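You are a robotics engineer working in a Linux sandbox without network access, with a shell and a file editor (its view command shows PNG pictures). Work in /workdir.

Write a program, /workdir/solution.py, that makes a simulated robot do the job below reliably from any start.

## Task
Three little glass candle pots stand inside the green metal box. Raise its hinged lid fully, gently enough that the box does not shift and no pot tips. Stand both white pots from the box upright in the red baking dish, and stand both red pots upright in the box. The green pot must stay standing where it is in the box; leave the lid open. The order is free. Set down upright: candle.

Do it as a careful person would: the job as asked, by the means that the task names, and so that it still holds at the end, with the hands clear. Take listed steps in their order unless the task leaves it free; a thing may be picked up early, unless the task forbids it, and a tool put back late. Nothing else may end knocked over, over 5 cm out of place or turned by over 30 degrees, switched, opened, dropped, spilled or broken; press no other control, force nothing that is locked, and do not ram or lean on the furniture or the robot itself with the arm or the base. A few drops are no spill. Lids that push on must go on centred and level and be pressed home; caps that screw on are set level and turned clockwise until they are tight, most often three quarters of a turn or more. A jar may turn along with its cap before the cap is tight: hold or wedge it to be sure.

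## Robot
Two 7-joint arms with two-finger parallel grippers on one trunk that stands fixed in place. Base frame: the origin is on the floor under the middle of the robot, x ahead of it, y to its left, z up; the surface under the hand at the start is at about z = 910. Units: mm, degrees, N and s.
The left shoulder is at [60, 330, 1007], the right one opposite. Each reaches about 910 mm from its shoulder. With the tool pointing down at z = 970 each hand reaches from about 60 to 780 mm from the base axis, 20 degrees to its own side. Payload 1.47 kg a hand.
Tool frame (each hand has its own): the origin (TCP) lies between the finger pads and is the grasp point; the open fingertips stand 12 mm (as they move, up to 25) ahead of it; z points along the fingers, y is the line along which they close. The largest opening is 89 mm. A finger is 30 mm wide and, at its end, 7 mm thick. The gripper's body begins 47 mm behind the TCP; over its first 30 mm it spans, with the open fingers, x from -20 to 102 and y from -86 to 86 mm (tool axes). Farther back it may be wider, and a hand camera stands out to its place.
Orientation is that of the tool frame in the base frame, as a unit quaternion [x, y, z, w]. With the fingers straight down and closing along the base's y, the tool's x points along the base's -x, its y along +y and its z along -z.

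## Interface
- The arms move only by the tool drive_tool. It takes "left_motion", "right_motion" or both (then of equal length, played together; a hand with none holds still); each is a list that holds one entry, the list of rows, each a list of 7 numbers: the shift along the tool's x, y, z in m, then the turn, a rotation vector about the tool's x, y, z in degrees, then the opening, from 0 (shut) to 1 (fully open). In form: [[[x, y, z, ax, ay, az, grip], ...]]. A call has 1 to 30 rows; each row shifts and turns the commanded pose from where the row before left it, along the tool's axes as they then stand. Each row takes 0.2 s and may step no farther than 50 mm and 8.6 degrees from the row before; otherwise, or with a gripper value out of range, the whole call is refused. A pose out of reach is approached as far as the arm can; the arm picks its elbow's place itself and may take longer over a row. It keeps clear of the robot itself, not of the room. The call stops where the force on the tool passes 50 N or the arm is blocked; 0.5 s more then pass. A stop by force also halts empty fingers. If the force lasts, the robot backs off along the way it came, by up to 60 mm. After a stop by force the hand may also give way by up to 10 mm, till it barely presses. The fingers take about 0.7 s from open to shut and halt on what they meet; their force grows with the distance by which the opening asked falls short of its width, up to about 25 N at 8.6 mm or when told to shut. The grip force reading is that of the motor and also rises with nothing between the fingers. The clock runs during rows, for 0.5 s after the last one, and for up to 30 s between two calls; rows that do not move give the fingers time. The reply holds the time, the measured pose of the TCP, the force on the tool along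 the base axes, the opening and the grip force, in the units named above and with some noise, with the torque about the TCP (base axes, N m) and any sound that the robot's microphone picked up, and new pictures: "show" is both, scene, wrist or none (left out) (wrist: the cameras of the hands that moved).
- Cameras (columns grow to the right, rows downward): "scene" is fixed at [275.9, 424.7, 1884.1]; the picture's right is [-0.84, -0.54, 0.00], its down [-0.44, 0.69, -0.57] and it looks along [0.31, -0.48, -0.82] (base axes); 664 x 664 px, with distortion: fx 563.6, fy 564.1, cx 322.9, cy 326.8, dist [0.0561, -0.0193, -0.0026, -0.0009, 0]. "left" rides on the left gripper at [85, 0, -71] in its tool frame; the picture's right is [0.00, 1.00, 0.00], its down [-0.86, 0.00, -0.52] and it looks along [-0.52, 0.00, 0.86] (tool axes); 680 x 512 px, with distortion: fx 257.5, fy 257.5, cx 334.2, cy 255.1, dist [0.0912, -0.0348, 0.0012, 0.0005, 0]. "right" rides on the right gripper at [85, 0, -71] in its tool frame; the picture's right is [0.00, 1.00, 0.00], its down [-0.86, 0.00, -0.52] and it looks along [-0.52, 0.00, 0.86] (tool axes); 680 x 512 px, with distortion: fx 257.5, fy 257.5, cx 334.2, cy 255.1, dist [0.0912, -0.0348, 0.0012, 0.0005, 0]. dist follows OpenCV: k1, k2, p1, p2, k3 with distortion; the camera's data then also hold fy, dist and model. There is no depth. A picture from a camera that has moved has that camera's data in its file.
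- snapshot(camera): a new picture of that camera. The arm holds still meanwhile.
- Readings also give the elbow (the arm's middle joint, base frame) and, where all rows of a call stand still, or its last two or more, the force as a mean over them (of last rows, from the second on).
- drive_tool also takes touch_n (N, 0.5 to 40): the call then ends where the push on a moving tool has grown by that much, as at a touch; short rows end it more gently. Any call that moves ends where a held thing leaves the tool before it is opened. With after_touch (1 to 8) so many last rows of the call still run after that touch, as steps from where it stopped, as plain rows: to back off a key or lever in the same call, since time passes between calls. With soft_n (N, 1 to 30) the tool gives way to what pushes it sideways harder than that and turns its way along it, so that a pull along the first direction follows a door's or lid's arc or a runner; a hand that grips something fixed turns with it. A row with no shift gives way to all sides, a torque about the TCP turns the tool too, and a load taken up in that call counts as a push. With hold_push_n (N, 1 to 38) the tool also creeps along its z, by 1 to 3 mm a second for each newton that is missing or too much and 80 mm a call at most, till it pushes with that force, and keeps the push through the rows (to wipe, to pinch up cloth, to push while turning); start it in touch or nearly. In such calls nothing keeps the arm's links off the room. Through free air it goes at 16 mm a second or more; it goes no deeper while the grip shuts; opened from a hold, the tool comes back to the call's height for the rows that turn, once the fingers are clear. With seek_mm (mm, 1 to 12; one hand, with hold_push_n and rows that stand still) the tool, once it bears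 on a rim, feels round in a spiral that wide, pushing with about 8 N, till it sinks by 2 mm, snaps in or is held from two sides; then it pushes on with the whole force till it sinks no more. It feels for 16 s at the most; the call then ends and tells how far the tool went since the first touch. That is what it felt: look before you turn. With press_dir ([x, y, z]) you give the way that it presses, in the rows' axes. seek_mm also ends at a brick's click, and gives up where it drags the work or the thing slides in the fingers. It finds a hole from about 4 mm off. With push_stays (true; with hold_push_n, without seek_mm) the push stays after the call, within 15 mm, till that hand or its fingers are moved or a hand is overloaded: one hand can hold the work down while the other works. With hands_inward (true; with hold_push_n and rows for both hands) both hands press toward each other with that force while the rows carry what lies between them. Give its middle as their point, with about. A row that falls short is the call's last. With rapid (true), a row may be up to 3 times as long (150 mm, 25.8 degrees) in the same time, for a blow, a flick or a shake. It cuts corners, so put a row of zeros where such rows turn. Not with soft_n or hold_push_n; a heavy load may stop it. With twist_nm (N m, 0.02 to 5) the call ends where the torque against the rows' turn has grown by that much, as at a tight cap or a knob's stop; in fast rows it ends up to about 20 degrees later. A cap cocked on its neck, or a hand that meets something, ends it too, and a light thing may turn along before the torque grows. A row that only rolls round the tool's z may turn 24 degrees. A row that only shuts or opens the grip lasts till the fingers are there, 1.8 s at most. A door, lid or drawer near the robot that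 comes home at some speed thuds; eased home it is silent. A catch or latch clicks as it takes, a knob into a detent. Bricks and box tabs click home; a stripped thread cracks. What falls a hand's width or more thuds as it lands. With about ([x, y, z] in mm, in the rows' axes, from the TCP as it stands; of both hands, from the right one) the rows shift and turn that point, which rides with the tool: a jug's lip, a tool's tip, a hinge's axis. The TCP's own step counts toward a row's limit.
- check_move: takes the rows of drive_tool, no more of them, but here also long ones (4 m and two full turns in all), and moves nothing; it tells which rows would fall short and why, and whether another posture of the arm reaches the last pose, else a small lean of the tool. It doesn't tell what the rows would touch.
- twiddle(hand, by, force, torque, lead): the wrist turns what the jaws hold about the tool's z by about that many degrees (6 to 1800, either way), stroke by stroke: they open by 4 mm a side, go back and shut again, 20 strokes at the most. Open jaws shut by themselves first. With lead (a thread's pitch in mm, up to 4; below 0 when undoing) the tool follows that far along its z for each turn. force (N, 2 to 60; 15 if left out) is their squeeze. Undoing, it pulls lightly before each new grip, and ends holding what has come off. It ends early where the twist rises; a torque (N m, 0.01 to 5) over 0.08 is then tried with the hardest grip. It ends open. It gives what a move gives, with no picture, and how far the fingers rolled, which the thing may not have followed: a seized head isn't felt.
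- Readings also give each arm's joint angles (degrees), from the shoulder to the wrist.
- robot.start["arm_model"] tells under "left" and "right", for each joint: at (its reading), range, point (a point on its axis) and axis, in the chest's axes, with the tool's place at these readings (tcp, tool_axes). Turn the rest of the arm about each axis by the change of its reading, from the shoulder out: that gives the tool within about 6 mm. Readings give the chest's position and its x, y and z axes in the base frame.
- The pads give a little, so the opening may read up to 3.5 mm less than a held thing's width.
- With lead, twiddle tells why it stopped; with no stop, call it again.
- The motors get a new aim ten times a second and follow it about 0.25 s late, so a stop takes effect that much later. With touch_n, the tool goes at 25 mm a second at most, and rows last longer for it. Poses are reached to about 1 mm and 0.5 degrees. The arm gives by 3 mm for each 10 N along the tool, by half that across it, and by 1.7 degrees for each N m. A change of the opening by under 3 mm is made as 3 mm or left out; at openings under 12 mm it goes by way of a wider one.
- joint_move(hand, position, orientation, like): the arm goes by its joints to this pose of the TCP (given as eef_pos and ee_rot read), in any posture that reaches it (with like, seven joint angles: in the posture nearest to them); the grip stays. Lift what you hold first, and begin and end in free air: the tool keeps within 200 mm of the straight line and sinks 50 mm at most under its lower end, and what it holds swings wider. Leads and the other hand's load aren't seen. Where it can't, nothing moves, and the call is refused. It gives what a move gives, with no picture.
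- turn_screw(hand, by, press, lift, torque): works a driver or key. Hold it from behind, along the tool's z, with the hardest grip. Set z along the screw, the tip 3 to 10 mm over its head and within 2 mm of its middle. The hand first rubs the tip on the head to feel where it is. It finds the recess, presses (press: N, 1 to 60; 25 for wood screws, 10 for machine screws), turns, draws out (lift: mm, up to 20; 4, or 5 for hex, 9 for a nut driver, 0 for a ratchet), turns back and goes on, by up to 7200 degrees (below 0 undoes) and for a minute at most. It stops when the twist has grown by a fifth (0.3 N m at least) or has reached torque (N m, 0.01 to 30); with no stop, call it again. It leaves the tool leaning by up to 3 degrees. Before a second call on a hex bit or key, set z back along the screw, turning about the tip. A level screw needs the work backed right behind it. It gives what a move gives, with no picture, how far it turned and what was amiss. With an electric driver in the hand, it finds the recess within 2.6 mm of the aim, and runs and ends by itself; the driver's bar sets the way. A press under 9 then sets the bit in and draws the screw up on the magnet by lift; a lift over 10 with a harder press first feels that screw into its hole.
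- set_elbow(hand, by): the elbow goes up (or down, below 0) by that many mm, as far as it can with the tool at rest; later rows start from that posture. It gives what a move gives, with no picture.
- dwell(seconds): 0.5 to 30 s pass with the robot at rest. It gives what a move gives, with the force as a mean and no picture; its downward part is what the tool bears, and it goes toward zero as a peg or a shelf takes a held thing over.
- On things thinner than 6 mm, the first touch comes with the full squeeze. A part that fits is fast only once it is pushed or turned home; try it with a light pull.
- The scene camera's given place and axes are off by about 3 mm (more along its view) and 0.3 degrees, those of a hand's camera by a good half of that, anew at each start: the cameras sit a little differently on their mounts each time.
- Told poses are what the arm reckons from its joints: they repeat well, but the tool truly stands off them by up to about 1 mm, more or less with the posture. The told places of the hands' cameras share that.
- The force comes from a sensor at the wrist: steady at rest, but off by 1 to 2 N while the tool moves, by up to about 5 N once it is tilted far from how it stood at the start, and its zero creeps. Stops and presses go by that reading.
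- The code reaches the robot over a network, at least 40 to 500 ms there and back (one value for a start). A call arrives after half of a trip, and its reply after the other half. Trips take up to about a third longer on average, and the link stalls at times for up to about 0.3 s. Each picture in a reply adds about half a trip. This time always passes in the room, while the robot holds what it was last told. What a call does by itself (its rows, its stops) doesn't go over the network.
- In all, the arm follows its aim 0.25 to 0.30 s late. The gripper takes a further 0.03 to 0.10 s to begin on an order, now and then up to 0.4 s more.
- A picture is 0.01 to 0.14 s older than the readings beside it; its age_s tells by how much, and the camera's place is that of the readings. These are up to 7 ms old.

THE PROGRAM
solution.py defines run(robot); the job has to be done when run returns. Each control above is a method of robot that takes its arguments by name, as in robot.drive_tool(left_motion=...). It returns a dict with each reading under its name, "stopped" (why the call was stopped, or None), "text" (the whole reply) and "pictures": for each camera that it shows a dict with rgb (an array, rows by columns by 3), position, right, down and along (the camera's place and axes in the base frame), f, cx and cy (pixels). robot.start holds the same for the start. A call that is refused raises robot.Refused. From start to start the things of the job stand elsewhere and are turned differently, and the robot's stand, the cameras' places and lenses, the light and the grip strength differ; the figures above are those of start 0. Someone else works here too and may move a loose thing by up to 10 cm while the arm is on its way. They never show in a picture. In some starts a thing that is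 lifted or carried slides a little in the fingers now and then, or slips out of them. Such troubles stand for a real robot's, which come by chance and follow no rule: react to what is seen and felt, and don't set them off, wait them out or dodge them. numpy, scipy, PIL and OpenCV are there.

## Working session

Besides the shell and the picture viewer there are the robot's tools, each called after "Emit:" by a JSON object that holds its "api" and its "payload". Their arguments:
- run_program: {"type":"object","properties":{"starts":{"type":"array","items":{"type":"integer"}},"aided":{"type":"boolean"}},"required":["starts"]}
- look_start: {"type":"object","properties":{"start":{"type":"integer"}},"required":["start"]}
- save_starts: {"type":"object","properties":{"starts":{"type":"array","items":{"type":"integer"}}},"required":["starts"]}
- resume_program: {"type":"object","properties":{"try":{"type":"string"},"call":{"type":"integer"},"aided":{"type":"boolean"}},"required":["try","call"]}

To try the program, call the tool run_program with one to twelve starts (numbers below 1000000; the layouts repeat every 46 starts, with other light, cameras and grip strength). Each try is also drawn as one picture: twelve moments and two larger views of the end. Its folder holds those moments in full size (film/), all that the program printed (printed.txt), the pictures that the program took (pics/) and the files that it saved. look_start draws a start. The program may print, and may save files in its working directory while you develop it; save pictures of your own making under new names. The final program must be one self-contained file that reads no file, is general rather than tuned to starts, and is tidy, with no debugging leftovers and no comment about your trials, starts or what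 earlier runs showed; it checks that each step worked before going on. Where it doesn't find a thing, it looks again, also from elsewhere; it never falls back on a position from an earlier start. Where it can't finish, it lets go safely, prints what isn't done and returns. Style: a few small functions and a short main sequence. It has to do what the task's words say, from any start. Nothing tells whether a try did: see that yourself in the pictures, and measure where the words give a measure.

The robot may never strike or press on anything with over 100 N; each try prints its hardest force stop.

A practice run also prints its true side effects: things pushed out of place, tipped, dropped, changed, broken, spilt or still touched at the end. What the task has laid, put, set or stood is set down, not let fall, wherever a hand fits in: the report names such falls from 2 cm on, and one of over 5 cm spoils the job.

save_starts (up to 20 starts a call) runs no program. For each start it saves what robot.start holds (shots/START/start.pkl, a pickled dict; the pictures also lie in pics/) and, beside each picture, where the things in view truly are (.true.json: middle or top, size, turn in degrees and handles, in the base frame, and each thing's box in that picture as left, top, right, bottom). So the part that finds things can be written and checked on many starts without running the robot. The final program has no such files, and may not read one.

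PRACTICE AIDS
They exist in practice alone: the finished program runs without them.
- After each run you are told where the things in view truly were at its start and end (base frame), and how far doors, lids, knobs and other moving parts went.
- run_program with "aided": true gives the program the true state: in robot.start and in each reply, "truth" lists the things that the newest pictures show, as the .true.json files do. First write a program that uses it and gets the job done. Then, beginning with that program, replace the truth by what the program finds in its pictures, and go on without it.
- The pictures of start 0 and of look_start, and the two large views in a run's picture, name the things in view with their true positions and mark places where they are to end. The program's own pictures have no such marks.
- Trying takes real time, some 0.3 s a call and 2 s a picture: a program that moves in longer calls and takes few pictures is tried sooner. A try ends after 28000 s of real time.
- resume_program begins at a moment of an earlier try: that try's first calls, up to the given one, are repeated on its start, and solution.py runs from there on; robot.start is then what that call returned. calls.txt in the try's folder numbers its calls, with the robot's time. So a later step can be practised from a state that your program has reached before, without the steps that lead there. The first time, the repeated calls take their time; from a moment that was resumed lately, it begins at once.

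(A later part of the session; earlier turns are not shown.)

```bash
cd /workdir; ls; wc -l src/*; cat mk.sh; cat src/1_head.py src/2_arm.py
```

```text
__pycache__
dev
lay.py
mk.sh
pics
runs
shots
solution.py
src
start0
  169 src/1_head.py
  163 src/2_arm.py
  285 src/3_plan.py
  217 src/4_vision.py
   68 src/5_look.py
  266 src/6_steps.py
 1168 total
#!/bin/bash
cd /workdir
case $1 in
 aid) cat src/*.py dev/aid_hook.py dev/log_hook.py > solution.py;;
 log) cat src/*.py dev/log_hook.py > solution.py;;
 final) cat src/*.py > solution.py;;
esac
python -m py_compile solution.py && wc -l solution.py
"""Open the green cash box, move its two white pots to the red dish and the two red pots into it.

Every round surveys the counter afresh and takes the next step that is still due, so a step
that failed or a thing that was moved is met by the round after it.

Units are mm, degrees and N. A pose is [x, y, z, heading, tilt, roll, gap]: the fingers lean by
tilt from straight down toward heading, and with roll 0 the hand's camera is on the upper side.
"""
from dataclasses import dataclass, field, replace
from functools import cache, partial
from itertools import product

import cv2
import numpy as np
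from scipy.optimize import minimize
from scipy.spatial.transform import Rotation

X, Y, Z, HEADING, TILT, ROLL, GAP = range(7)
SIDE = {"left": 1, "right": -1}
UP = np.array([0.0, 0.0, 1.0])
COUNTER, COUNTER_DEPTH = 910.0, 578.0
WIDE = 88.8                         # the hand's largest opening
ROUNDS = 20

# Where the left hand waits and looks, and where it looks from when something is missing: x, y, z, heading, tilt.
POST = (440, 380, 1220, -18, 47)
LOOKOUTS = ((370, 190, 1210, 0, 22), (490, 120, 1210, 0, 24), (600, 190, 1210, 0, 28))

POT_HEIGHT, POT_TOP, POT_FOOT, POT_WAX = 55.0, 25.0, 19.5, 22.5     # height and radii
LYING = np.array([0.995, 0.0, 0.1])                                 # the axis of a pot on its side
GRIP_SHUT = 36.0
NEAR, LIFT = 46.0, 90.0             # heights over the grip: fingertips clear of the pot, pot clear of the rims

# The box's frame lies under its middle, x toward the hinge. A point of the lid is
# (distance from the hinge toward the lip, height over the lid's lower edge).
BOX_HALF, BOX_FLOOR, BOX_RIM = (83.0, 123.0), 914.0, 963.0
HINGE_X, HINGE_Z, LID_PROPPED, LID_OPEN = 86.0, 964.0, 20.0, 105.0
LID_TOP, LIP = 28.0, (175.5, 2.0, 37.0)
BOX_WALL = (82.6, 122.4, 955.0)      # x and y of its outer walls at the height where it is held
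DISH_HALF, DISH_FLOOR, DISH_RIM = (125.0, 85.0), 915.0, 968.0
SHOVE = 18.0                        # how far the dish may be drawn aside to make room for a finger
FLOOR = {"box": BOX_FLOOR, "dish": DISH_FLOOR, "counter": COUNTER}

# Targets: a place and its spots as (x, y, cost), those on the counter in the box's frame.
GOAL = {"red": ("box", [(x, y, abs(x) / 25 + (abs(y) < 70)) for x in (0, -30, 30) for y in (-74, -20, 20, 74)]),
        "white": ("dish", [(x, y, (abs(abs(x) - 45) + abs(y)) / 15) for x in (-72, -45, 0, 45, 72) for y in (-22, 0, 22)])}
ASIDE = ([("box", [(x, y, 0)]) for x, y in ((0, -74), (0, 74), (-30, -70), (-30, 70))]
         + [("counter", [(x, y, 0)]) for x, y in ((10, 250), (-60, 250), (70, 215), (-20, 215), (-130, 250), (-130, 180),
                                                  (-160, 100), (-160, 30), (-160, -40), (-230, 180), (-230, 100))])


class Setback(Exception):
    """A step did not go as planned; the next survey shows what is left of it."""


@dataclass(eq=False)
class Pot:
    colour: str
    foot: np.ndarray
    axis: np.ndarray = field(default_factory=UP.copy)
    set_down: bool = False          # stood where it is by a hand, rather than fallen there

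    @property
    def upright(self):
        return self.axis[Z] > 0.9

    @property
    def middle(self):
        return self.foot + self.axis * POT_HEIGHT / 2

    @property
    def turn(self):
        return Rotation.align_vectors(self.axis, UP)[0].as_matrix()


@dataclass(frozen=True)
class Grip:
    tilt: float                     # of the fingers from the pot's axis
    depth: float = 15.0             # of the TCP under the pot's rim
    short: float = 0.0              # of the TCP from the pot's axis
    opening: float = 64.0


# The grips in their order of choice. With the fingers' corners, they get at a pot in a tight spot.
STANDING_GRIPS = ([Grip(tilt) for tilt in (22, 30, 14, 38, 6, 46, 54)]
                  + [Grip(tilt, 4, 13, 58) for tilt in (30, 22, 38, 14, 46, 54)])
LYING_GRIPS = [Grip(tilt, 22 - abs(tilt) / 8, 10, 62) for tilt in (54, -38, 62, -30, 46, -46, 70, -54)]


@dataclass
class World:
    box: np.ndarray                 # x, y, yaw
    lid: float
    dish: np.ndarray                # x, y, yaw
    pots: list
    wall: float                     # the back wall's x
    unseen: list                    # the colours of the pots that were not found

    def without(self, *pots):
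        return replace(self, pots=[pot for pot in self.pots if pot not in pots])

    def place_of(self, points):
        inside = [np.all(np.abs(to_frame(frame, points)[..., :2]) < half, -1)
                  for frame, half in ((self.box, BOX_HALF), (self.dish, DISH_HALF))]
        return np.select(inside, ["box", "dish"], "counter")[()]

    def floor(self, points):
        places = self.place_of(points)
        return np.select([places == place for place in FLOOR], list(FLOOR.values()))


# ---------------------------------------------------------------- geometry

def turn_about(axis, degrees):
    cross = np.cross(np.eye(3), axis)
    angle = np.radians(degrees)[..., None, None]
    return np.eye(3) + np.sin(angle) * cross + (1 - np.cos(angle)) * cross @ cross


def tool_axes(pose):
    return (turn_about(UP, pose[..., HEADING]) @ turn_about([0, 1, 0], 180 - pose[..., TILT])
            @ turn_about(UP, 180 + pose[..., ROLL]))


def to_frame(frame, points):
    return (points - np.array([frame[0], frame[1], 0])) @ turn_about(UP, frame[2])


def from_frame(frame, points):
    return np.asarray(points, float) @ turn_about(UP, frame[2]).T + [frame[0], frame[1], 0]


def lid_point(angle, out, up, side=0.0):
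    """A point of the lid in the box's frame, with the lid raised by angle."""
    cos, sin = np.cos(np.radians(angle)), np.sin(np.radians(angle))
    return np.stack(np.broadcast_arrays(HINGE_X - out * cos + up * sin, side,
                                        HINGE_Z + out * sin + up * cos), -1)


def circle(radius, count):
    angle = np.arange(count) * 2 * np.pi / count
    return radius * np.stack([np.cos(angle), np.sin(angle), 0 * angle], -1)


def moved(pose, shift=(0, 0, 0), gap=None):
    pose = np.array(pose, float)
    pose[..., :3] += shift
    if gap is not None:
        pose[..., GAP] = gap
    return pose


def in_steps(keys, step):
    """The poses from the first key on through the others, at most step mm (or step / 5 degrees) apart."""
    keys = np.stack(np.broadcast_arrays(*keys), -2)
    poses = []
    for i in range(keys.shape[-2] - 1):
        start, change = keys[..., i, :], keys[..., i + 1, :] - keys[..., i, :]
        length = max(np.linalg.norm(change[..., :3], axis=-1).max(), np.abs(change[..., GAP]).max(),
                     5 * np.abs(change[..., HEADING:GAP]).sum(-1).max())
        count = max(1, int(np.ceil(length / step)))
        poses += [start + change * (k + 1) / count for k in range(count)]
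    return np.stack(poses, -2)


def finger_reach(gap):
    """How far the fingertips stand ahead of the TCP: they swing on 55 mm links."""
    return np.sqrt(55.0 ** 2 - (gap / 2 - 8.9) ** 2) - 30.0


# ---------------------------------------------------------------- the arms

class Arm:
    """One arm: its kinematics, the pose that it was last sent to and its latest readings."""

    def __init__(self, robot, name, readings):
        self.robot, self.name, self.side, self.readings = robot, name, SIDE[name], readings
        model = robot.start["arm_model"][name]
        chest, axes = np.array(readings["chest position"]), np.array(readings["chest axes"])
        self.zero, self.range = np.array(model["at"]), np.array(model["range"])
        self.points, self.tcp = chest + model["point"] @ axes, chest + model["tcp"] @ axes
        self.axes, self.tool = model["axis"] @ axes, (model["tool_axes"] @ axes).T
        self.shoulder = self.points[1]
        self.pose, self.aim, self.other, self.free = self.mirrored(POST), None, None, None
        self.colour = self.grip = None          # of the pot that the fingers last closed on

    def mirrored(self, station, gap=WIDE):
        return np.array([*np.multiply(station, (1, self.side, 1, self.side, 1)), 0, gap], float)

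    def read(self, name):
        return np.array(self.readings[f"{self.name}_{name}"], float)

    @property
    def joints(self):
        return self.read("joint angles")

    @property
    def holds_pot(self):
        return self.pose[GAP] < 40 < self.read("finger_gap") < 54

    @property
    def post(self):
        return self.mirrored(POST, GRIP_SHUT if self.holds_pot else WIDE)

    def measured(self):
        return self.read("eef_pos"), Rotation.from_quat(self.read("ee_rot")).as_matrix()

    def bearing(self, point):
        return np.degrees(np.arctan2(point[Y] - self.shoulder[Y], point[X] - self.shoulder[X]))

    def forward(self, joints):
        """The TCP, the tool's axes and each joint's point and axis, for arrays of joint angles."""
        turn, shift, points, axes = np.eye(3), np.zeros(3), [], []
        for i in range(7):
            point = turn @ self.points[i] + shift
            turn = turn @ turn_about(self.axes[i], joints[..., i] - self.zero[i])
            shift = point - turn @ self.points[i]
            points.append(point + 0 * shift)
            axes.append(turn @ self.axes[i])
        return turn @ self.tcp + shift, turn @ self.tool, np.stack(points, -2), np.stack(axes, -2)

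    def follow(self, joints, poses):
        """The joint angles along paths, moving them as little as can be, and by how much each pose is missed."""
        joints = np.broadcast_to(joints, poses.shape[:-2] + (7,))
        wanted, trace = tool_axes(poses), []
        for i in range(poses.shape[-2]):
            for _ in range(3):
                tcp, tool, points, axes = self.forward(joints)
                error = np.concatenate([(poses[..., i, :3] - tcp) / 300,
                                        np.cross(tool, wanted[..., i, :, :], axis=-2).sum(-1) / 2], -1)
                rates = np.concatenate([np.cross(axes, tcp[..., None, :] - points) / 300, axes], -1)
                square = np.swapaxes(rates, -1, -2) @ rates + 3e-4 * np.eye(6)
                change = (rates @ np.linalg.solve(square, error[..., None]))[..., 0]
                joints = joints + np.degrees(np.clip(change, -0.3, 0.3))
            trace.append(joints)
        trace = np.stack(trace, -2)
        return trace, np.linalg.norm(self.forward(trace)[0] - poses[..., :3], axis=-1)

    def links(self, joints):
        """Middles of balls of 55 mm radius that cover the arm from the elbow to the hand."""
        tcp, tool, points, axes = self.forward(joints)
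        elbow, wrist, flange = points[..., 3, :], points[..., 5, :], points[..., 6, :]
        forearm = axes[..., 4, :] * self.side
        balls = [wrist + forearm * back for back in (0, 70, 140, 210, 280, 340)]
        balls += [flange - tool[..., 2] * back for back in (-10, 40, 90)]
        return np.stack(balls + [elbow], -2)

    def post_joints(self):
        upright = np.array([15.0, -30.0, 0.0, 110.0, 0.0, 60.0, 0.0])
        return self.follow(upright, np.tile(self.post, (12, 1)))[0][-1]

    def call(self, control, **arguments):
        try:
            self.readings.update(control(**arguments))
        except self.robot.Refused as refusal:
            self.aim = self.measured()
            raise Setback(f"a move was refused: {refusal}") from refusal

    def take_post(self):
        """Go by the joints, through free air, to where the hand waits and looks."""
        quaternion = Rotation.from_matrix(tool_axes(self.post)).as_quat()
        self.call(self.robot.joint_move, hand=self.name, position=self.post[:3].tolist(),
                  orientation=quaternion.tolist(), like=self.post_joints().tolist())
        self.pose, self.aim = moved(self.post, gap=self.pose[GAP]), self.measured()
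        if np.linalg.norm(self.aim[0] - self.post[:3]) > 10:
            raise Setback(f"the {self.name} hand did not get to its post")
        self.drive(self.post, rest=2)

    def rows(self, poses):
        """The rows of drive_tool that take the hand through the poses."""
        rows = []
        for pose in poses:
            (place, axes), self.aim = self.aim, (pose[:3], tool_axes(pose))
            turn = Rotation.from_matrix(axes.T @ self.aim[1]).as_rotvec(degrees=True)
            rows.append(np.r_[(pose[:3] - place) @ axes / 1000, turn, min(1, pose[GAP] / WIDE)].tolist())
        return {f"{self.name}_motion": [rows]}

    def nearest(self, poses):
        place, axes = self.measured()
        return np.argmin(np.linalg.norm(poses[:, :3] - place, axis=1)
                         + 200 * np.linalg.norm(tool_axes(poses) - axes, axis=(1, 2)))

    def settle(self, poses, stopped):
        """Note where a call along the poses has left the hand. Tells why it ended early, or None."""
        place, axes = self.measured()
        give = 6 + 0.8 * np.linalg.norm(self.read("ft_force"))
        if not stopped and np.linalg.norm(place - self.aim[0]) < give:
            self.pose = poses[-1]
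            return None
        passed = np.vstack([self.pose, poses])
        self.pose, self.aim = np.r_[place, passed[self.nearest(passed), 3:]], (place, axes)
        return stopped or "fell short"

    def drive(self, *keys, step=40.0, rest=0, **options):
        """Move through the key poses and stand still for rest rows. Tells why it stopped early, or None."""
        poses = in_steps([self.pose, *keys] + [keys[-1]] * rest, step)
        for part in np.array_split(poses, -(-len(poses) // 30)):
            self.call(self.robot.drive_tool, **self.rows(part), **options)
            stopped = self.settle(part, self.readings["stopped"])
            if stopped:
                return stopped
        return None

    def move(self, *keys, **options):
        stopped = self.drive(*keys, **options)
        if stopped:
            raise Setback(f"the {self.name} hand's move ended early: {stopped}")

    def home_in(self, *keys, **options):
        """Move through free air, then make good what the readings show to be missing."""
        self.move(*keys, rest=2, **options)
        self.aim = self.measured()
        self.move(self.pose, rest=2)

    def reach_in(self, keys):
        """Go in along a way that should be free, and note the force reading of the unloaded hand."""
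        self.move(*keys[1:], step=5, touch_n=4, rest=2)
        self.free = self.read("ft_force")

    def back_out(self, keys, step=10.0):
        """Go back along a way in, from wherever on it the hand stands."""
        poses = in_steps([keys[0], *keys], step)
        return self.drive(*poses[max(self.nearest(poses) - 1, 0)::-1], rest=2)


def move_both(arms, ends, rows=1):
    """Move both hands at once by a short way, then stand still to feel the forces."""
    paths = [np.vstack([np.linspace(arm.pose, end, rows + 1)[1:], end, end]) for arm, end in zip(arms, ends)]
    arms[0].call(arms[0].robot.drive_tool, **arms[0].rows(paths[0]), **arms[1].rows(paths[1]))
    stopped = arms[0].readings["stopped"]
    if any([arm.settle(path, stopped) for arm, path in zip(arms, paths)]):
        raise Setback(f"a move of both hands ended early: {stopped}")
```

```bash
cd /workdir; cat src/3_plan.py
```

```text
# ---------------------------------------------------------------- clearance and routes

def hand_points(gap):
    """Points on the hand in the tool's frame for arrays of openings, and the room that each needs."""
    half, tip = gap / 2, finger_reach(gap)
    knee = 86 - 0.36 * (WIDE - gap)
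    finger = [(half + out, tip - back) for out, back in
              ((0, 0), (7, 0), (0, 13), (13, 12), (0, 26), (13, 24), (0, 38), (14, 34), (21, 44))]
    finger += [((half + 21 + knee) / 2, (tip - 94) / 2), (knee, -52), (knee - 5, -75)]
    points = [(x, s * y, z) for y, z in finger for x in (-15, 0, 15) for s in (-1, 1)]
    room = [2.0] * len(points)
    body = list(product((-25, 25), (-50, -25, 0, 25, 50), (-47,)))
    body += product((-32, 32), (-52, -26, 0, 26, 52), (-68, -100, -130))
    body += product((-58,), (-28, 0, 28), (-80, -100, -120))
    body += [(x, y, z) for x, z in ((97, -66), (110, -88), (76, -77), (55, -100), (-45, -80)) for y in (-14, 14)]
    points += body
    room += [8.0] * len(body)
    return np.stack([np.stack(np.broadcast_arrays(*point, gap)[:3], -1) for point in points], -2), np.array(room)


def off_block(offset, half, corner=0.0):
    """Signed distance from a block, or from a rectangle, with rounded corners."""
    over = np.abs(offset) - half + corner
    return np.linalg.norm(np.maximum(over, 0), axis=-1) + np.minimum(over.max(-1), 0) - corner


def off_tray(local, half, corner, rim, taper, wall):
    height = local[..., 2] - rim
    across = off_block(local[..., :2], half, corner) + wall / 2 - taper * np.minimum(height, 0)
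    return np.hypot(np.maximum(np.abs(across) - wall / 2, 0), np.maximum(height, 0))


def off_lid(local, angle):
    offset = local - lid_point(angle, 0, 0)
    along, normal = lid_point(angle, 1, 0) - lid_point(angle, 0, 0), lid_point(angle, 0, 1) - lid_point(angle, 0, 0)
    inside = np.stack([offset @ along - 88, offset[..., 1], offset @ normal - 14], -1)
    return np.minimum(off_block(inside, (89, 124, 14)), off_block(inside - (0, 0, 22), (5, 55, 8)))


def off_pot(points, pot):
    offset = points - pot.foot
    height = offset @ pot.axis
    radius = np.linalg.norm(offset - height[..., None] * pot.axis, axis=-1)
    return off_block(np.stack([radius, height - 30], -1), (POT_TOP, 30))


def off_things(world, points):
    """Distance from the things on the counter and from the back wall, with its sill and blinds."""
    local = to_frame(world.dish, points)
    ear = np.abs(local - (0, 0, DISH_RIM - 3)) - (DISH_HALF[0] + 12, 0, 0)
    distances = [off_tray(local, DISH_HALF, 30, DISH_RIM, 0.2, 12), off_block(ear, (13, 35, 3))]
    for proud, height in ((0, COUNTER), (20, 1128), (52, 1165)):
        distances.append(np.hypot(np.maximum(world.wall - proud - points[..., X], 0),
                                  np.maximum(height - points[..., Z], 0)))
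    if world.lid is not None:
        local = to_frame(world.box, points)
        distances += [off_tray(local, BOX_HALF, 8, BOX_RIM, 0.13, 6), off_lid(local, world.lid)]
    return np.min(distances + [off_pot(points, pot) for pot in world.pots], 0)


def rate(arm, world, joints, poses, load=None):
    """Costs of paths (inf if they touch something or overtax the arm) and the joint angles at their ends.

    load holds points on a carried pot, from the TCP in the tool's axes."""
    trace, miss = arm.follow(joints, poses)
    axes = np.swapaxes(tool_axes(poses), -1, -2)
    local, needs = hand_points(poses[..., GAP])
    hand, links = local @ axes + poses[..., None, :3], arm.links(trace)
    floor = world.floor(poses[..., None, :3]) + 2
    room = np.minimum((np.minimum(off_things(world, hand), hand[..., 2] - floor) - needs).min(-1),
                      np.minimum(off_things(world, links), links[..., 2] - COUNTER).min(-1) - 70)
    if load is not None:
        room = np.minimum(room, off_things(world, load @ axes + poses[..., None, :3]).min(-1) - 3)
    rival = np.vstack([arm.other.links(arm.other.joints), arm.other.read("eef_pos")])
    own = np.concatenate([links, poses[..., None, :3]], -2)
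    room = np.minimum(room, np.linalg.norm(own[..., None, :] - rival, axis=-1).min((-1, -2)) - 155).min(-1)

    slack = np.minimum(trace - arm.range[:, 0], arm.range[:, 1] - trace).min((-1, -2))
    bend, wrist = trace[..., 3].min(-1), np.abs(trace[..., 5]).min(-1)
    swing = np.abs(np.diff(trace, axis=-2, prepend=trace[..., :1, :])).max((-1, -2))
    fine = (room > 0) & (miss.max(-1) < 1) & (slack > 12) & (bend > 33) & (swing < 22)
    cost = (np.maximum(14 - room, 0) ** 2 / 20 + np.maximum(55 - bend, 0) / 8 + np.maximum(25 - wrist, 0) / 10
            + np.maximum(40 - slack, 0) / 10)
    return np.where(fine, cost, np.inf), trace[..., -1, :]


def route(arm, world, joints, start, end, load=None):
    """Key poses of the best free way from start to end and the joint angles there, or None."""
    ways = []
    for nearer, level in product((np.inf, min(start[X], end[X]), world.box[0] - 50, world.box[0] - 170),
                                 (0, 1090, 1160)):
        bends = np.array([start, end])
        bends[:, X], bends[:, Z] = np.minimum(bends[:, X], nearer), np.maximum(bends[:, Z], level)
        ways.append([start, *bends, end])
    ways = np.array(ways)
    cost, ends = rate(arm, world, joints, in_steps(np.swapaxes(ways, 0, 1), 25), load)
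    cost = cost + np.linalg.norm(np.diff(ways[..., :3], axis=1), axis=-1).sum(1) / 100
    best = cost.argmin()
    return (list(ways[best, 1:]), ends[best]) if np.isfinite(cost[best]) else None


def travel(arm, world, end, load=None):
    way = route(arm, world, arm.joints, arm.pose, end, load)
    if way is None:
        raise Setback(f"no free way for the {arm.name} hand")
    arm.move(*way[0], step=40 if load is None else 22)


def rate_from_post(arm, world, keys, step, load=None):
    """Costs of paths that the arm would begin in the posture it gets on coming from its post."""
    joints = arm.follow(arm.post_joints(), in_steps([arm.post, keys[0]], 70))[0][..., -1, :]
    return rate(arm, world, joints, in_steps([keys[0], *keys], step), load)[0]


# ---------------------------------------------------------------- planning a pot's move

def grip_poses(arm, pot, grip):
    """The poses in which an arm may have a pot in a grip."""
    place, sense = pot.foot + (POT_HEIGHT - grip.depth) * pot.axis, np.sign(grip.tilt)
    bearing = arm.bearing(place)
    if pot.upright:
        return np.array([[*(place - sense * grip.short * turn_about(UP, heading)[:, X]), heading, grip.tilt, 0, grip.opening]
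                         for heading in bearing + np.arange(-90, 91, 10)])
    turn = (np.degrees(np.arctan2(sense * pot.axis[Y], sense * pot.axis[X])) - bearing + 180) % 360 - 180
    tilt = grip.tilt - sense * np.degrees(np.arccos(pot.axis[Z]))
    return np.array([[*(place + grip.short * UP + side * np.cross(UP, pot.axis)), bearing + turn, tilt, 0, grip.opening]
                     for side in (0, -3, 3)])


def descents(arm, pot, grip):
    """Ways to come down on a pot, each as three poses: hovering, just over the pot, at the grip."""
    poses = grip_poses(arm, pot, grip)
    return np.vstack([np.stack([moved(poses, (-short, 0, LIFT)), moved(poses, NEAR * UP), poses], 1)
                      for short in (0, 45)])


def pot_points(pot):
    return pot.foot + np.vstack([circle(radius, 12) + height * UP for radius, height in
                                 ((POT_FOOT, 0), (22.5, 28), (POT_TOP, POT_HEIGHT))]) @ pot.turn.T


def load_of(arm, grip):
    """Points on a held pot in the tool's frame."""
    pot = Pot("", np.zeros(3))
    pose = grip_poses(arm, pot, grip)[0]
    return (pot_points(pot) - pose[:3]) @ tool_axes(pose)


def rank_descents(arm, world, spots, grip, load=None):
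    """(cost, descent) for any of the spots, which are given as (cost, pot), best first."""
    ways = np.vstack([descents(arm, pot, grip) for _, pot in spots])
    cost = np.repeat([cost for cost, _ in spots], len(ways) // len(spots))
    cost = cost + [abs(low[HEADING] - arm.bearing(low)) / 45 + (low[X] - over[X]) / 60 for over, _, low in ways]
    cost = cost + rate_from_post(arm, world, list(np.swapaxes(ways, 0, 1)), 20, load)
    return [(cost[i], ways[i]) for i in np.argsort(cost) if np.isfinite(cost[i])]


def free_spots(world, target):
    """(cost, pot) for those spots of a target, a place with spots in its frame, where a pot can stand."""
    place, spots = target
    feet = [from_frame(world.dish if place == "dish" else world.box, (x, y, FLOOR[place])) for x, y, _ in spots]
    return [(cost, Pot("", foot)) for (_, _, cost), foot in zip(spots, feet)
            if world.place_of(foot) == place and foot[X] > world.wall - COUNTER_DEPTH + 55
            and off_things(world, pot_points(Pot("", foot))).min() > (25 if place == "counter" else 9)]


def carries(arms, world, pot, targets):
    """For each of the targets that a pot can be taken to, the arguments of carry for the best way to do it."""
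    rest, grips = world.without(pot), STANDING_GRIPS if pot.upright else LYING_GRIPS
    takes = cache(lambda arm, grip: rank_descents(arm, rest, [(0, pot)], grip)[:3])
    for target in targets:
        spots, options = free_spots(rest, target), []
        for (rank, grip), arm in product(enumerate(grips), arms if spots else ()):
            if min([option[0] for option in options], default=np.inf) < 3.5 + rank / 2:
                break
            load = load_of(arm, grip)
            puts = rank_descents(arm, rest, spots, grip, load)[:3] if takes(arm, grip) else []
            for take, put in sorted(product(takes(arm, grip), puts), key=lambda pair: pair[0][0] + pair[1][0]):
                way = route(arm, world, arm.post_joints(), arm.post, take[1][0])
                if way and route(arm, rest, way[1], take[1][0], put[1][0], load):
                    options.append((take[0] + put[0] + rank / 3, (arm, world, pot, grip, take[1], target)))
                    break
        if options:
            yield min(options, key=lambda option: option[0])[1]


def plan_carry(arms, world, pot):
    return next(carries(arms, world, pot, [GOAL[pot.colour]]), None)


# ---------------------------------------------------------------- planning the lid's raising

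def finger_pose(box, arm, point, heading, pitch, roll, finger, edge=15.0, depth=0.0, gap=WIDE):
    """The pose with a point of the box on an edge of the inner (1) or outer (-1) finger, depth from its tip.

    The point, the heading and the roll are those for the left hand, and are mirrored for the right one."""
    pose = np.array([0, 0, 0, box[2] + arm.side * heading, 90 - pitch, arm.side * roll, gap])
    touch = [edge, finger * arm.side * gap / 2, finger_reach(gap) - depth]
    pose[:3] = from_frame(box, np.multiply(point, (1, arm.side, 1))) - tool_axes(pose) @ touch
    return pose


def prier_path(box, arm, pitch):
    """Key poses to get round a front corner, to undo the catch and to prop the lid up.

    The outer finger bears on the side wall while the inner one rises under the end of the lip."""
    def straddle(point, finger, rise, lag, depth=0.0):
        roll = -np.arcsin(rise / WIDE / np.cos(np.radians(pitch)))
        heading = np.arctan(np.tan(roll) * np.sin(np.radians(pitch))) - np.arcsin(lag / np.sqrt(WIDE ** 2 - rise ** 2))
        return finger_pose(box, arm, point, np.degrees(heading), pitch, np.degrees(roll), finger, depth=depth)

    wall = np.array([16 - BOX_WALL[X], BOX_WALL[Y], BOX_WALL[Z]])
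    come = [straddle(wall + off, -1, 0, 16) for off in ((-25, 7, 100), (-25, 7, 6), (-6, 6, 0))]
    pry = [straddle(wall, -1, rise, lag) for rise, lag in ((0, 16), (13, 16), (21, 12.5))]
    prop = [straddle(lid_point(angle, *LIP), 1, rise, lag, 9 - angle / 7)
            for angle, rise, lag in ((4.5, 14, 6), (6.5, 5, 1), (11, 4, 0), (15.5, 4, 0), (LID_PROPPED, 4, 0))]
    return come, pry, prop


def holder_path(box, arm, along, heading, pitch):
    """Key poses to bring a fingertip down beside the box's side wall."""
    return [finger_pose(box, arm, (along, BOX_WALL[Y] + off, BOX_WALL[Z] + up), heading, pitch, -90, -1, -15)
            for off, up in ((30, 100), (7, 22), (4.5, 2))]


def lifter_path(box, arm, heading, first_pitch, last_pitch, last_angle):
    """Key poses to get a finger under the propped lid, to swing the lid up and to leave.

    The fingers close loosely round the lid's edge on the way, so the upper one holds it back when it tips over."""
    def at(angle, out, depth, gap, up=0.0):
        pitch = np.interp(angle, (LID_PROPPED, 45, 90), (first_pitch, max(first_pitch, 42), last_pitch))
        return finger_pose(box, arm, lid_point(angle, out, up, 100), heading, pitch, -90, -1, depth=depth, gap=gap)

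    come = [at(LID_PROPPED, 168, depth, WIDE, -9) for depth in (-30, 25)]
    swing = [at(*key) for key in (
        (LID_PROPPED, 168, 25, WIDE), (27, 168, 24, WIDE), (34, 168, 23, WIDE), (41, 168, 22, WIDE), (48, 168, 22, 84),
        (54, 167, 22, 74), (60, 166, 23, 60), (66, 166, 27, 44), (72, 166, 29, 34), (78, 165, 28, 34),
        (84, 163, 26, 34), (90, 161, 24, 36), (95, 159, 22, 38), (100, 157, 20, 40)) if key[0] <= last_angle]
    loose = moved(swing[-1], gap=70)
    return come, swing, [loose, moved(loose, -70 * tool_axes(loose)[:, 2])]


def best_path(arm, worlds, path, settings, cost):
    """(cost, setting) for the best path, among those that the function path makes of the settings."""
    settings = list(product(*settings))
    keys = list(np.swapaxes([path(worlds[0].box, arm, *setting) for setting in settings], 0, 1))
    costs = np.mean([rate_from_post(arm, world, keys, 25) for world in worlds], 0) + [cost(*s) for s in settings]
    return costs.min(), settings[costs.argmin()]


def plan_lid(arms, world):
    """(cost, arguments of raise_lid) for the best way to raise the lid."""
    def whole(path):
        return lambda *setting: sum(path(*setting), [])

    options, ajar, boxless = [], replace(world, lid=2.0), replace(world, lid=None)
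    for prier in arms:
        pry = best_path(prier, [boxless], whole(prier_path), [(25, 30, 36, 42, 48)], lambda pitch: abs(pitch - 28) / 4)
        hold = best_path(prier.other, [ajar, boxless], holder_path, [(-58, -30), (-88, -72, -55, -35), (44, 52, 58, 62)],
                         lambda along, heading, pitch: (along + 58) / 20 + abs(heading + 55) / 40 + abs(pitch - 52) / 8)
        for angle in (100, 95, 90):
            lift = best_path(prier.other, [boxless], whole(lifter_path), [(-6, -16, -26), (25, 34, 43), (34, 40, 46, 52), [angle]],
                             lambda heading, first, last, angle: -heading / 8 + first / 8 - last / 6 + 105 - angle)
            if np.isfinite(lift[0]):
                break
        options.append((pry[0] + hold[0] + lift[0], (prier, world, pry[1], hold[1], lift[1])))
    return min(options, key=lambda option: option[0])


def plan_shove(arms, world):
    """The arguments of shove_dish, if that would make room to raise the lid."""
    away = turn_about(UP, world.box[2])[:, Y] * np.sign(world.dish[Y] - world.box[Y])
    axes = turn_about(UP, world.dish[2])
    i = np.abs(away @ axes).argmax()
    outward = axes[:, i] * np.sign(away @ axes[:, i])
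    if np.isinf(plan_lid(arms, replace(world, dish=world.dish + SHOVE * outward))[0]):
        return None
    inside = from_frame(world.dish, DISH_RIM * UP) + (DISH_HALF[i] - 50) * outward
    for arm in sorted(arms, key=lambda arm: -arm.side * inside[Y]):
        pose = np.r_[inside, arm.bearing(inside), 22, 0, 0]
        keys = [moved(pose, LIFT * UP), pose]
        if np.isfinite(rate_from_post(arm, world, keys, 20)):
            return arm, world, keys + [moved(pose, (30 + SHOVE) * outward)]
    return None
```

```bash
cd /workdir; cat src/4_vision.py src/5_look.py
```

```text
# ---------------------------------------------------------------- pictures

def hand_parts(gap):
    """What the hand shows of itself to its camera, as convex parts in the tool's frame."""
    half, tip = gap / 2, finger_reach(gap)
    finger = (((half, tip + 1), (half + 9, tip + 1), (half, tip - 40), (half + 17, tip - 40)),
              ((half + 3, tip - 34), (half + 18, tip - 32), (12, -60), (84, -58)))
    parts = [[(x, side * y, z) for x in (-16, 16) for y, z in part] for side in (-1, 1) for part in finger]
    return [np.array(part) for part in parts + [list(product((-20, 26), (-60, 60), (-60, -47)))]]


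class View:
    """The picture that a hand's camera takes now, without its distortion, as maps of colours and edges."""

    def __init__(self, arm, between_fingers=None):
        """between_fingers is a point close by that is looked at, and that the hand is known not to hide."""
        picture = arm.robot.snapshot(camera=arm.name)["pictures"][arm.name]
        self.axes = np.array([picture["right"], picture["down"], picture["along"]], float)
        self.eye, self.shape, self.sighted = np.array(picture["position"], float), picture["rgb"].shape[:2], {}
        self.lens = np.array([[picture["f"], 0, picture["cx"]], [0, picture["fy"], picture["cy"]], [0, 0, 1]])
        lookup = cv2.initUndistortRectifyMap(self.lens, np.array(picture["dist"]), None, self.lens,
                                             self.shape[::-1], cv2.CV_32FC1)
        rgb = cv2.remap(cv2.GaussianBlur(np.float32(picture["rgb"]), (0, 0), 0.6), *lookup, cv2.INTER_LINEAR)
        (place, axes), low = arm.measured(), rgb.min(-1)
        self.clear = cv2.erode(cv2.remap(1 + 0 * low, *lookup, cv2.INTER_NEAREST), np.ones((7, 7)))
        if between_fingers is None:
            self.clear *= 1 - self.paint([part @ axes.T + place for part in hand_parts(arm.read("finger_gap"))])

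        self.rgb = rgb * 200 / np.median(rgb[low > np.percentile(low, 80)], axis=0)
        red, green, blue = np.moveaxis(self.rgb, -1, 0)
        self.low = self.rgb.min(-1)
        self.red = np.clip((red - green - 1.5 * np.maximum(green - blue, 0)) / (red + 25) / 0.5, 0, 1)
        self.green = np.clip((green - np.maximum(red, blue) - 2) / (green + 15) / 0.3, 0, 1)

        blur = 0.8 if between_fingers is None else 250 / np.linalg.norm(self.eye - between_fingers)
        down, across = np.gradient(blur * cv2.GaussianBlur(np.log(self.rgb + 15), (0, 0), blur), axis=(0, 1))
        slope = (across + 1j * down) ** 2       # at twice its angle, so that a step up and a step down are alike
        slope = slope.sum(-1) / (np.abs(slope).sum(-1) + 0.016 ** 2)
        self.edges = np.float32(np.dstack([slope.real, slope.imag, 1 + 0 * low]) * self.clear[..., None])
        if arm.holds_pot:
            self.clear *= 1 - self.paint([np.vstack([circle(34, 12) + back * UP for back in (-32, 40)]) @ axes.T + place])

    def project(self, points):
        local = (points - self.eye) @ self.axes.T
        return local @ self.lens[:2].T / np.maximum(local[..., 2:], 1)

    def sample(self, image, points):
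        """The image's values where a table of points is seen, 0 outside it."""
        return cv2.remap(np.float32(image), np.float32(self.project(points)), None, cv2.INTER_LINEAR)

    def paint(self, parts):
        """The share of each pixel that is covered by convex parts, each given by points on it."""
        mask = np.zeros(self.shape, np.uint8)
        for points in parts:
            corners = np.int32(16 * np.clip(self.project(points), -3000, 3000))
            cv2.fillConvexPoly(mask, cv2.convexHull(corners), 255, cv2.LINE_AA, 4)
        return mask * np.float32(1 / 255)


def grid(xs, ys, z):
    return np.stack(np.broadcast_arrays(xs[:, None], ys, z), -1)


def rounded(half, corner, z):
    arc = circle(corner, 16) @ turn_about(UP, 11.25)
    return arc + np.sign(arc) * (half[X] - corner, half[Y] - corner, 0) + z * UP


def box_parts(x, y, yaw, lid):
    tray = np.vstack([rounded((76.5, 117), 8, COUNTER), rounded((83.5, 124), 8, BOX_RIM)])
    edge = np.vstack([rounded((83.5, 124), 8, 0), rounded((82, 122.5), 9, 22), rounded((78, 118.5), 9, LID_TOP)])
    return [from_frame((x, y, yaw), part) for part in (tray, lid_point(lid, HINGE_X - edge[:, X], edge[:, Z], edge[:, Y]))]


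def dish_parts(x, y, yaw):
    parts = rounded(DISH_HALF, 30, DISH_RIM), rounded((150, 34), 3, DISH_RIM), np.vstack(
        [rounded(DISH_HALF, 30, DISH_RIM), rounded((112, 72), 25, COUNTER)])
    return [from_frame((x, y, yaw), part) for part in parts]


def fit_shape(views, maps, parts, guesses, steps, sure=None, stay=0.0):
    """The numbers for which the parts best cover a colour, and the share of them that shows it.

    Only the first sure parts lose by covering something else. Each step from the first guess costs stay pixels."""
    gains = [(2 * image - 1) * view.clear for view, image in zip(views, maps)]
    gains = [(np.maximum(gain, 0), np.maximum(-gain, 0)) for gain in gains]

    def tally(numbers):
        shape, totals = parts(*numbers), np.zeros(2)
        for view, (good, bad) in zip(views, gains):
            mask = view.paint(shape)
            totals += np.vdot(mask, good), np.vdot(view.paint(shape[:sure]) if sure else mask, bad)
        return totals

    def loss(numbers):
        return tally(numbers) @ (-1, 1) + stay * np.linalg.norm(np.subtract(numbers, guesses[0]) / steps)

    best = np.array(min(guesses, key=loss), float)
    for scale in (1, 0.2):
        simplex = best + scale * np.vstack([0 * best, np.diag(steps)])
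        best = minimize(loss, best, method="Nelder-Mead", options=dict(initial_simplex=simplex, xatol=0.3, fatol=np.inf)).x
    good, bad = tally(best)
    return best, good / (good + bad + 300)


def find_wall(views):
    """The back wall's x, from the counter's front edge, where the dark floor ends."""
    x = np.arange(220.0, 620.0, 2.0)
    strips = [view.sample(view.low * view.clear, grid(x, view.eye[Y] + np.arange(-350, 350, 5), COUNTER)) for view in views]
    level = np.percentile(np.hstack(strips), 80, axis=1)
    return x[np.cumsum(level - 0.55 * np.median(level[x > 520])).argmin()] + COUNTER_DEPTH


def find_box(views):
    guesses = list(product(range(450, 850, 60), range(-300, 350, 60), [0], (0, LID_OPEN)))
    return fit_shape(views, [view.green for view in views], box_parts, guesses, (30, 30, 8, 5))


def find_dish(views):
    guesses = list(product(range(400, 850, 60), range(-460, 460, 60), (0, 60, 120)))
    return fit_shape(views, [view.red for view in views], dish_parts, guesses, (30, 30, 25), sure=2)


def pot_mantle(view, feet, axes):
    """For arrays of pots: points on the mantle as a function of the height and of the angle from the camera's side,
    the angle up to which the camera sees the mantle, and the camera's height along the axis."""
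    level = np.sum((view.eye - feet) * axes, -1, keepdims=True)
    front = view.eye - feet - level * axes
    away = np.linalg.norm(front, axis=-1, keepdims=True)
    front, side = front / away, np.cross(axes, front / away)

    def radius(height):
        return POT_FOOT + (POT_TOP - POT_FOOT) * height / POT_HEIGHT

    def points(height, angle, inset=0.0):
        height, angle = (part[..., None] for part in np.broadcast_arrays(height, angle))
        return (feet[:, None] + height * axes[:, None]
                + (radius(height) - inset) * (np.cos(angle) * front[:, None] + np.sin(angle) * side[:, None]))

    return points, np.arccos(np.clip(radius(level) / away, -1, 1)), level


def edge_match(view, lines):
    """For arrays of lines: how much of their length in the picture runs along edges, and how much of it counts."""
    pixels = np.float32(view.project(lines))
    piece = np.diff(pixels, axis=1) @ np.complex64([1, 1j]) + 1e-6
    edge = cv2.remap(view.edges, (pixels[:, 1:] + pixels[:, :-1]) / 2, None, cv2.INTER_LINEAR)
    along = -(edge[..., :2] @ np.complex64([1, -1j]) * piece ** 2).real / np.abs(piece)
    return np.stack([along, np.abs(piece) * (0.4 + 0.6 * edge[..., 2])]).sum(-1)


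def outline_match(view, feet, axes):
    """How well a view's edges follow the outlines of pots, for arrays of them: 1 at best, about 0 by chance."""
    points, seen, level = pot_mantle(view, feet, axes)
    arc, heights = np.linspace(-1, 1, 25), np.linspace(0, POT_HEIGHT, 7)
    top = arc * np.where(level > POT_HEIGHT, np.pi, seen)
    rim, wax = (edge_match(view, points(POT_HEIGHT, top, inset)) for inset in (0, POT_TOP - POT_WAX))
    wax = np.where(level[:, 0] > POT_HEIGHT, wax, rim)
    total = np.where(rim[0] > wax[0], rim + 0.25 * wax, wax + 0.25 * rim)
    total += 0.4 * edge_match(view, points(0.0, arc[::2] * np.where(level < 0, np.pi, seen)))
    for side in (-1, 1):
        total += 0.7 * (seen[:, 0] > 0) * edge_match(view, points(heights, side * seen))
    return total[0] / total[1]


def pots_at(world, numbers, lying):
    """The feet and the axes of resting pots, each given by its middle's x and y and, if it lies, its top's heading."""
    middles = numbers * (1, 1, 0)
    middles[:, Z] = world.floor(middles) + ((POT_FOOT + POT_TOP) / 2 if lying else POT_HEIGHT / 2)
    axes = turn_about(UP, numbers[:, 2]) @ (LYING if lying else UP)
    return middles - axes * POT_HEIGHT / 2, axes


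def colour_of(view, world, foot, axis):
    """The colour of the pot with this outline, or None if what is seen there does not look like a pot."""
    points, seen, level = pot_mantle(view, foot[None], axis[None])

    def shade(angle, *bands):
        arcs = [points(height, np.linspace(-1, 1, 24) * angle, inset) for height, inset in bands]
        return np.median(view.sample(view.rgb, np.hstack(arcs))[0], 0) + 3

    glass = shade(0.7 * seen, (30, 0), (42, 0))
    if axis[Z] < 0.9:
        return "red" if glass[0] > 2 * glass[1] else "white" if glass.min() > max(60, glass.max() / 2) else None
    wax = shade(np.pi, (POT_HEIGHT, 8), (POT_HEIGHT, 15))
    red, green, _ = shade(np.pi, (POT_HEIGHT, 1.4)) / wax
    if wax.min() < max(15, 0.65 * wax.max()):
        return None
    if red < min(0.65, green - 0.04):
        return "green"
    if world.place_of(foot) == "dish":
        return "white" if green > 0.7 else "red"
    return "red" if red > green + 0.07 or glass[0] > 1.35 * glass[1] else "white"


def sight_pots(view, world, low, high, lying, count):
    """(match, pot) for the best few outlines of pots that have their middles between the corners low and high."""
    def match(numbers):
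        return np.concatenate([outline_match(view, *pots_at(world, part, lying))
                               for part in np.array_split(numbers, len(numbers) // 5000 + 1)])

    step = np.clip(np.linalg.norm(view.eye - [*np.add(low, high) / 2, COUNTER]) / 110, 1.5, 4 + lying)
    spots = grid(*(np.arange(a, b + step, step) for a, b in zip(low, high)), 0.0)
    spots = spots[view.sample(view.clear, spots + (COUNTER + 45) * UP) > 0]
    numbers = np.vstack([spots + heading * UP for heading in (range(0, 360, 15) if lying else [0])])
    nudges = np.array(list(product((-1, 0, 1), (-1, 0, 1), (-2, 0, 2) if lying else [0])))
    scores, found = match(numbers) if len(numbers) else np.zeros(1), []
    while len(found) < count and scores.max() > 0.3:
        best = numbers[scores.argmax()]
        scores[np.linalg.norm((numbers - best)[:, :2], axis=1) < 25] = 0
        for size in (2, 2, 1, 1, 0.5, 0.5):
            best = (best + size * nudges)[match(best + size * nudges).argmax()]
        (foot,), (axis,) = pots_at(world, best[None], lying)
        found.append((match(best[None])[0], Pot(colour_of(view, world, foot, axis), foot, axis)))
    return found


# ---------------------------------------------------------------- looking

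def make_out(views, held):
    """The world as the views show it, or None without the box or the dish."""
    (box, box_share), (dish, dish_share) = find_box(views), find_dish(views)
    if min(box_share, dish_share) < 0.7:
        return None
    lid = 0.0 if box[3] < 10 else LID_OPEN if box[3] > 92 else box[3]
    world = World(box[:3], lid, dish, [], find_wall(views[:2]), ["red", "red"] + ["white", "white", "green"] * (lid > 0))
    for colour in held:
        world.unseen.remove(colour)
    corners = (world.wall - COUNTER_DEPTH, -560), (world.wall - POT_FOOT, 600)
    for lying in (False, True):
        sightings = []
        for view in views if world.unseen else ():
            if lying not in view.sighted:
                view.sighted[lying] = sight_pots(view, world, *corners, lying, 12)
            sightings += [(match - np.linalg.norm(view.eye - pot.foot) / 1500, pot)
                          for match, pot in view.sighted[lying] if match > 0.7]
        for _, pot in sorted(sightings, key=lambda sighting: -sighting[0]):
            if pot.colour in world.unseen and all(np.linalg.norm(pot.middle - other.middle) > 40 for other in world.pots):
                world.unseen.remove(pot.colour)
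                world.pots.append(pot)
    return world


def survey(arms, known=()):
    """What is where, as seen from the posts, and from the lookouts too for as long as something is missing.

    Of the pots known before, it keeps only which ones were set down with care."""
    views, held = [View(arm) for arm in arms], [arm.colour for arm in arms if arm.holds_pot]
    world = make_out(views, held)
    for lookout, arm in product(LOOKOUTS, arms):
        if (world is None or world.unseen) and not arm.holds_pot:
            arm.drive(arm.mirrored(lookout), rest=2)
            views.append(View(arm))
            arm.drive(arm.post, rest=2)
            world = make_out(views, held)
    if world is None:
        raise Setback("the box or the dish is nowhere to be seen")
    for pot in world.pots:
        pot.set_down = any(old.set_down and np.linalg.norm(old.foot - pot.foot) < 20 for old in known)
    return world


def look_at_place(arm, world, place, point):
    """Correct where the box or the dish stands by a look from close by. Tells how far that shifts a point of it."""
    view, before = View(arm), getattr(world, place)
    if place == "box":
        after, share = fit_shape([view], [view.green], partial(box_parts, lid=world.lid), [before], (10, 10, 4), stay=1000)
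    else:
        after, share = fit_shape([view], [view.red], dish_parts, [before], (10, 10, 4), sure=2, stay=1000)
    shift = from_frame(after, to_frame(before, point)) - point
    if share < 0.8 or np.linalg.norm(shift) > 12:
        raise Setback(f"the {place} is not where it was")
    setattr(world, place, after)
    return shift


def look_at_pot(arm, world, pot, reach):
    """The pot as it is seen from close by, within reach of where it was."""
    corners = pot.middle[:2] - reach, pot.middle[:2] + reach
    for match, seen in sight_pots(View(arm, pot.middle), world, *corners, not pot.upright, 1):
        if match > 0.6 and seen.axis @ pot.axis > 0.94:
            return replace(seen, colour=pot.colour)
    raise Setback(f"the {pot.colour} pot is not where it was")
```

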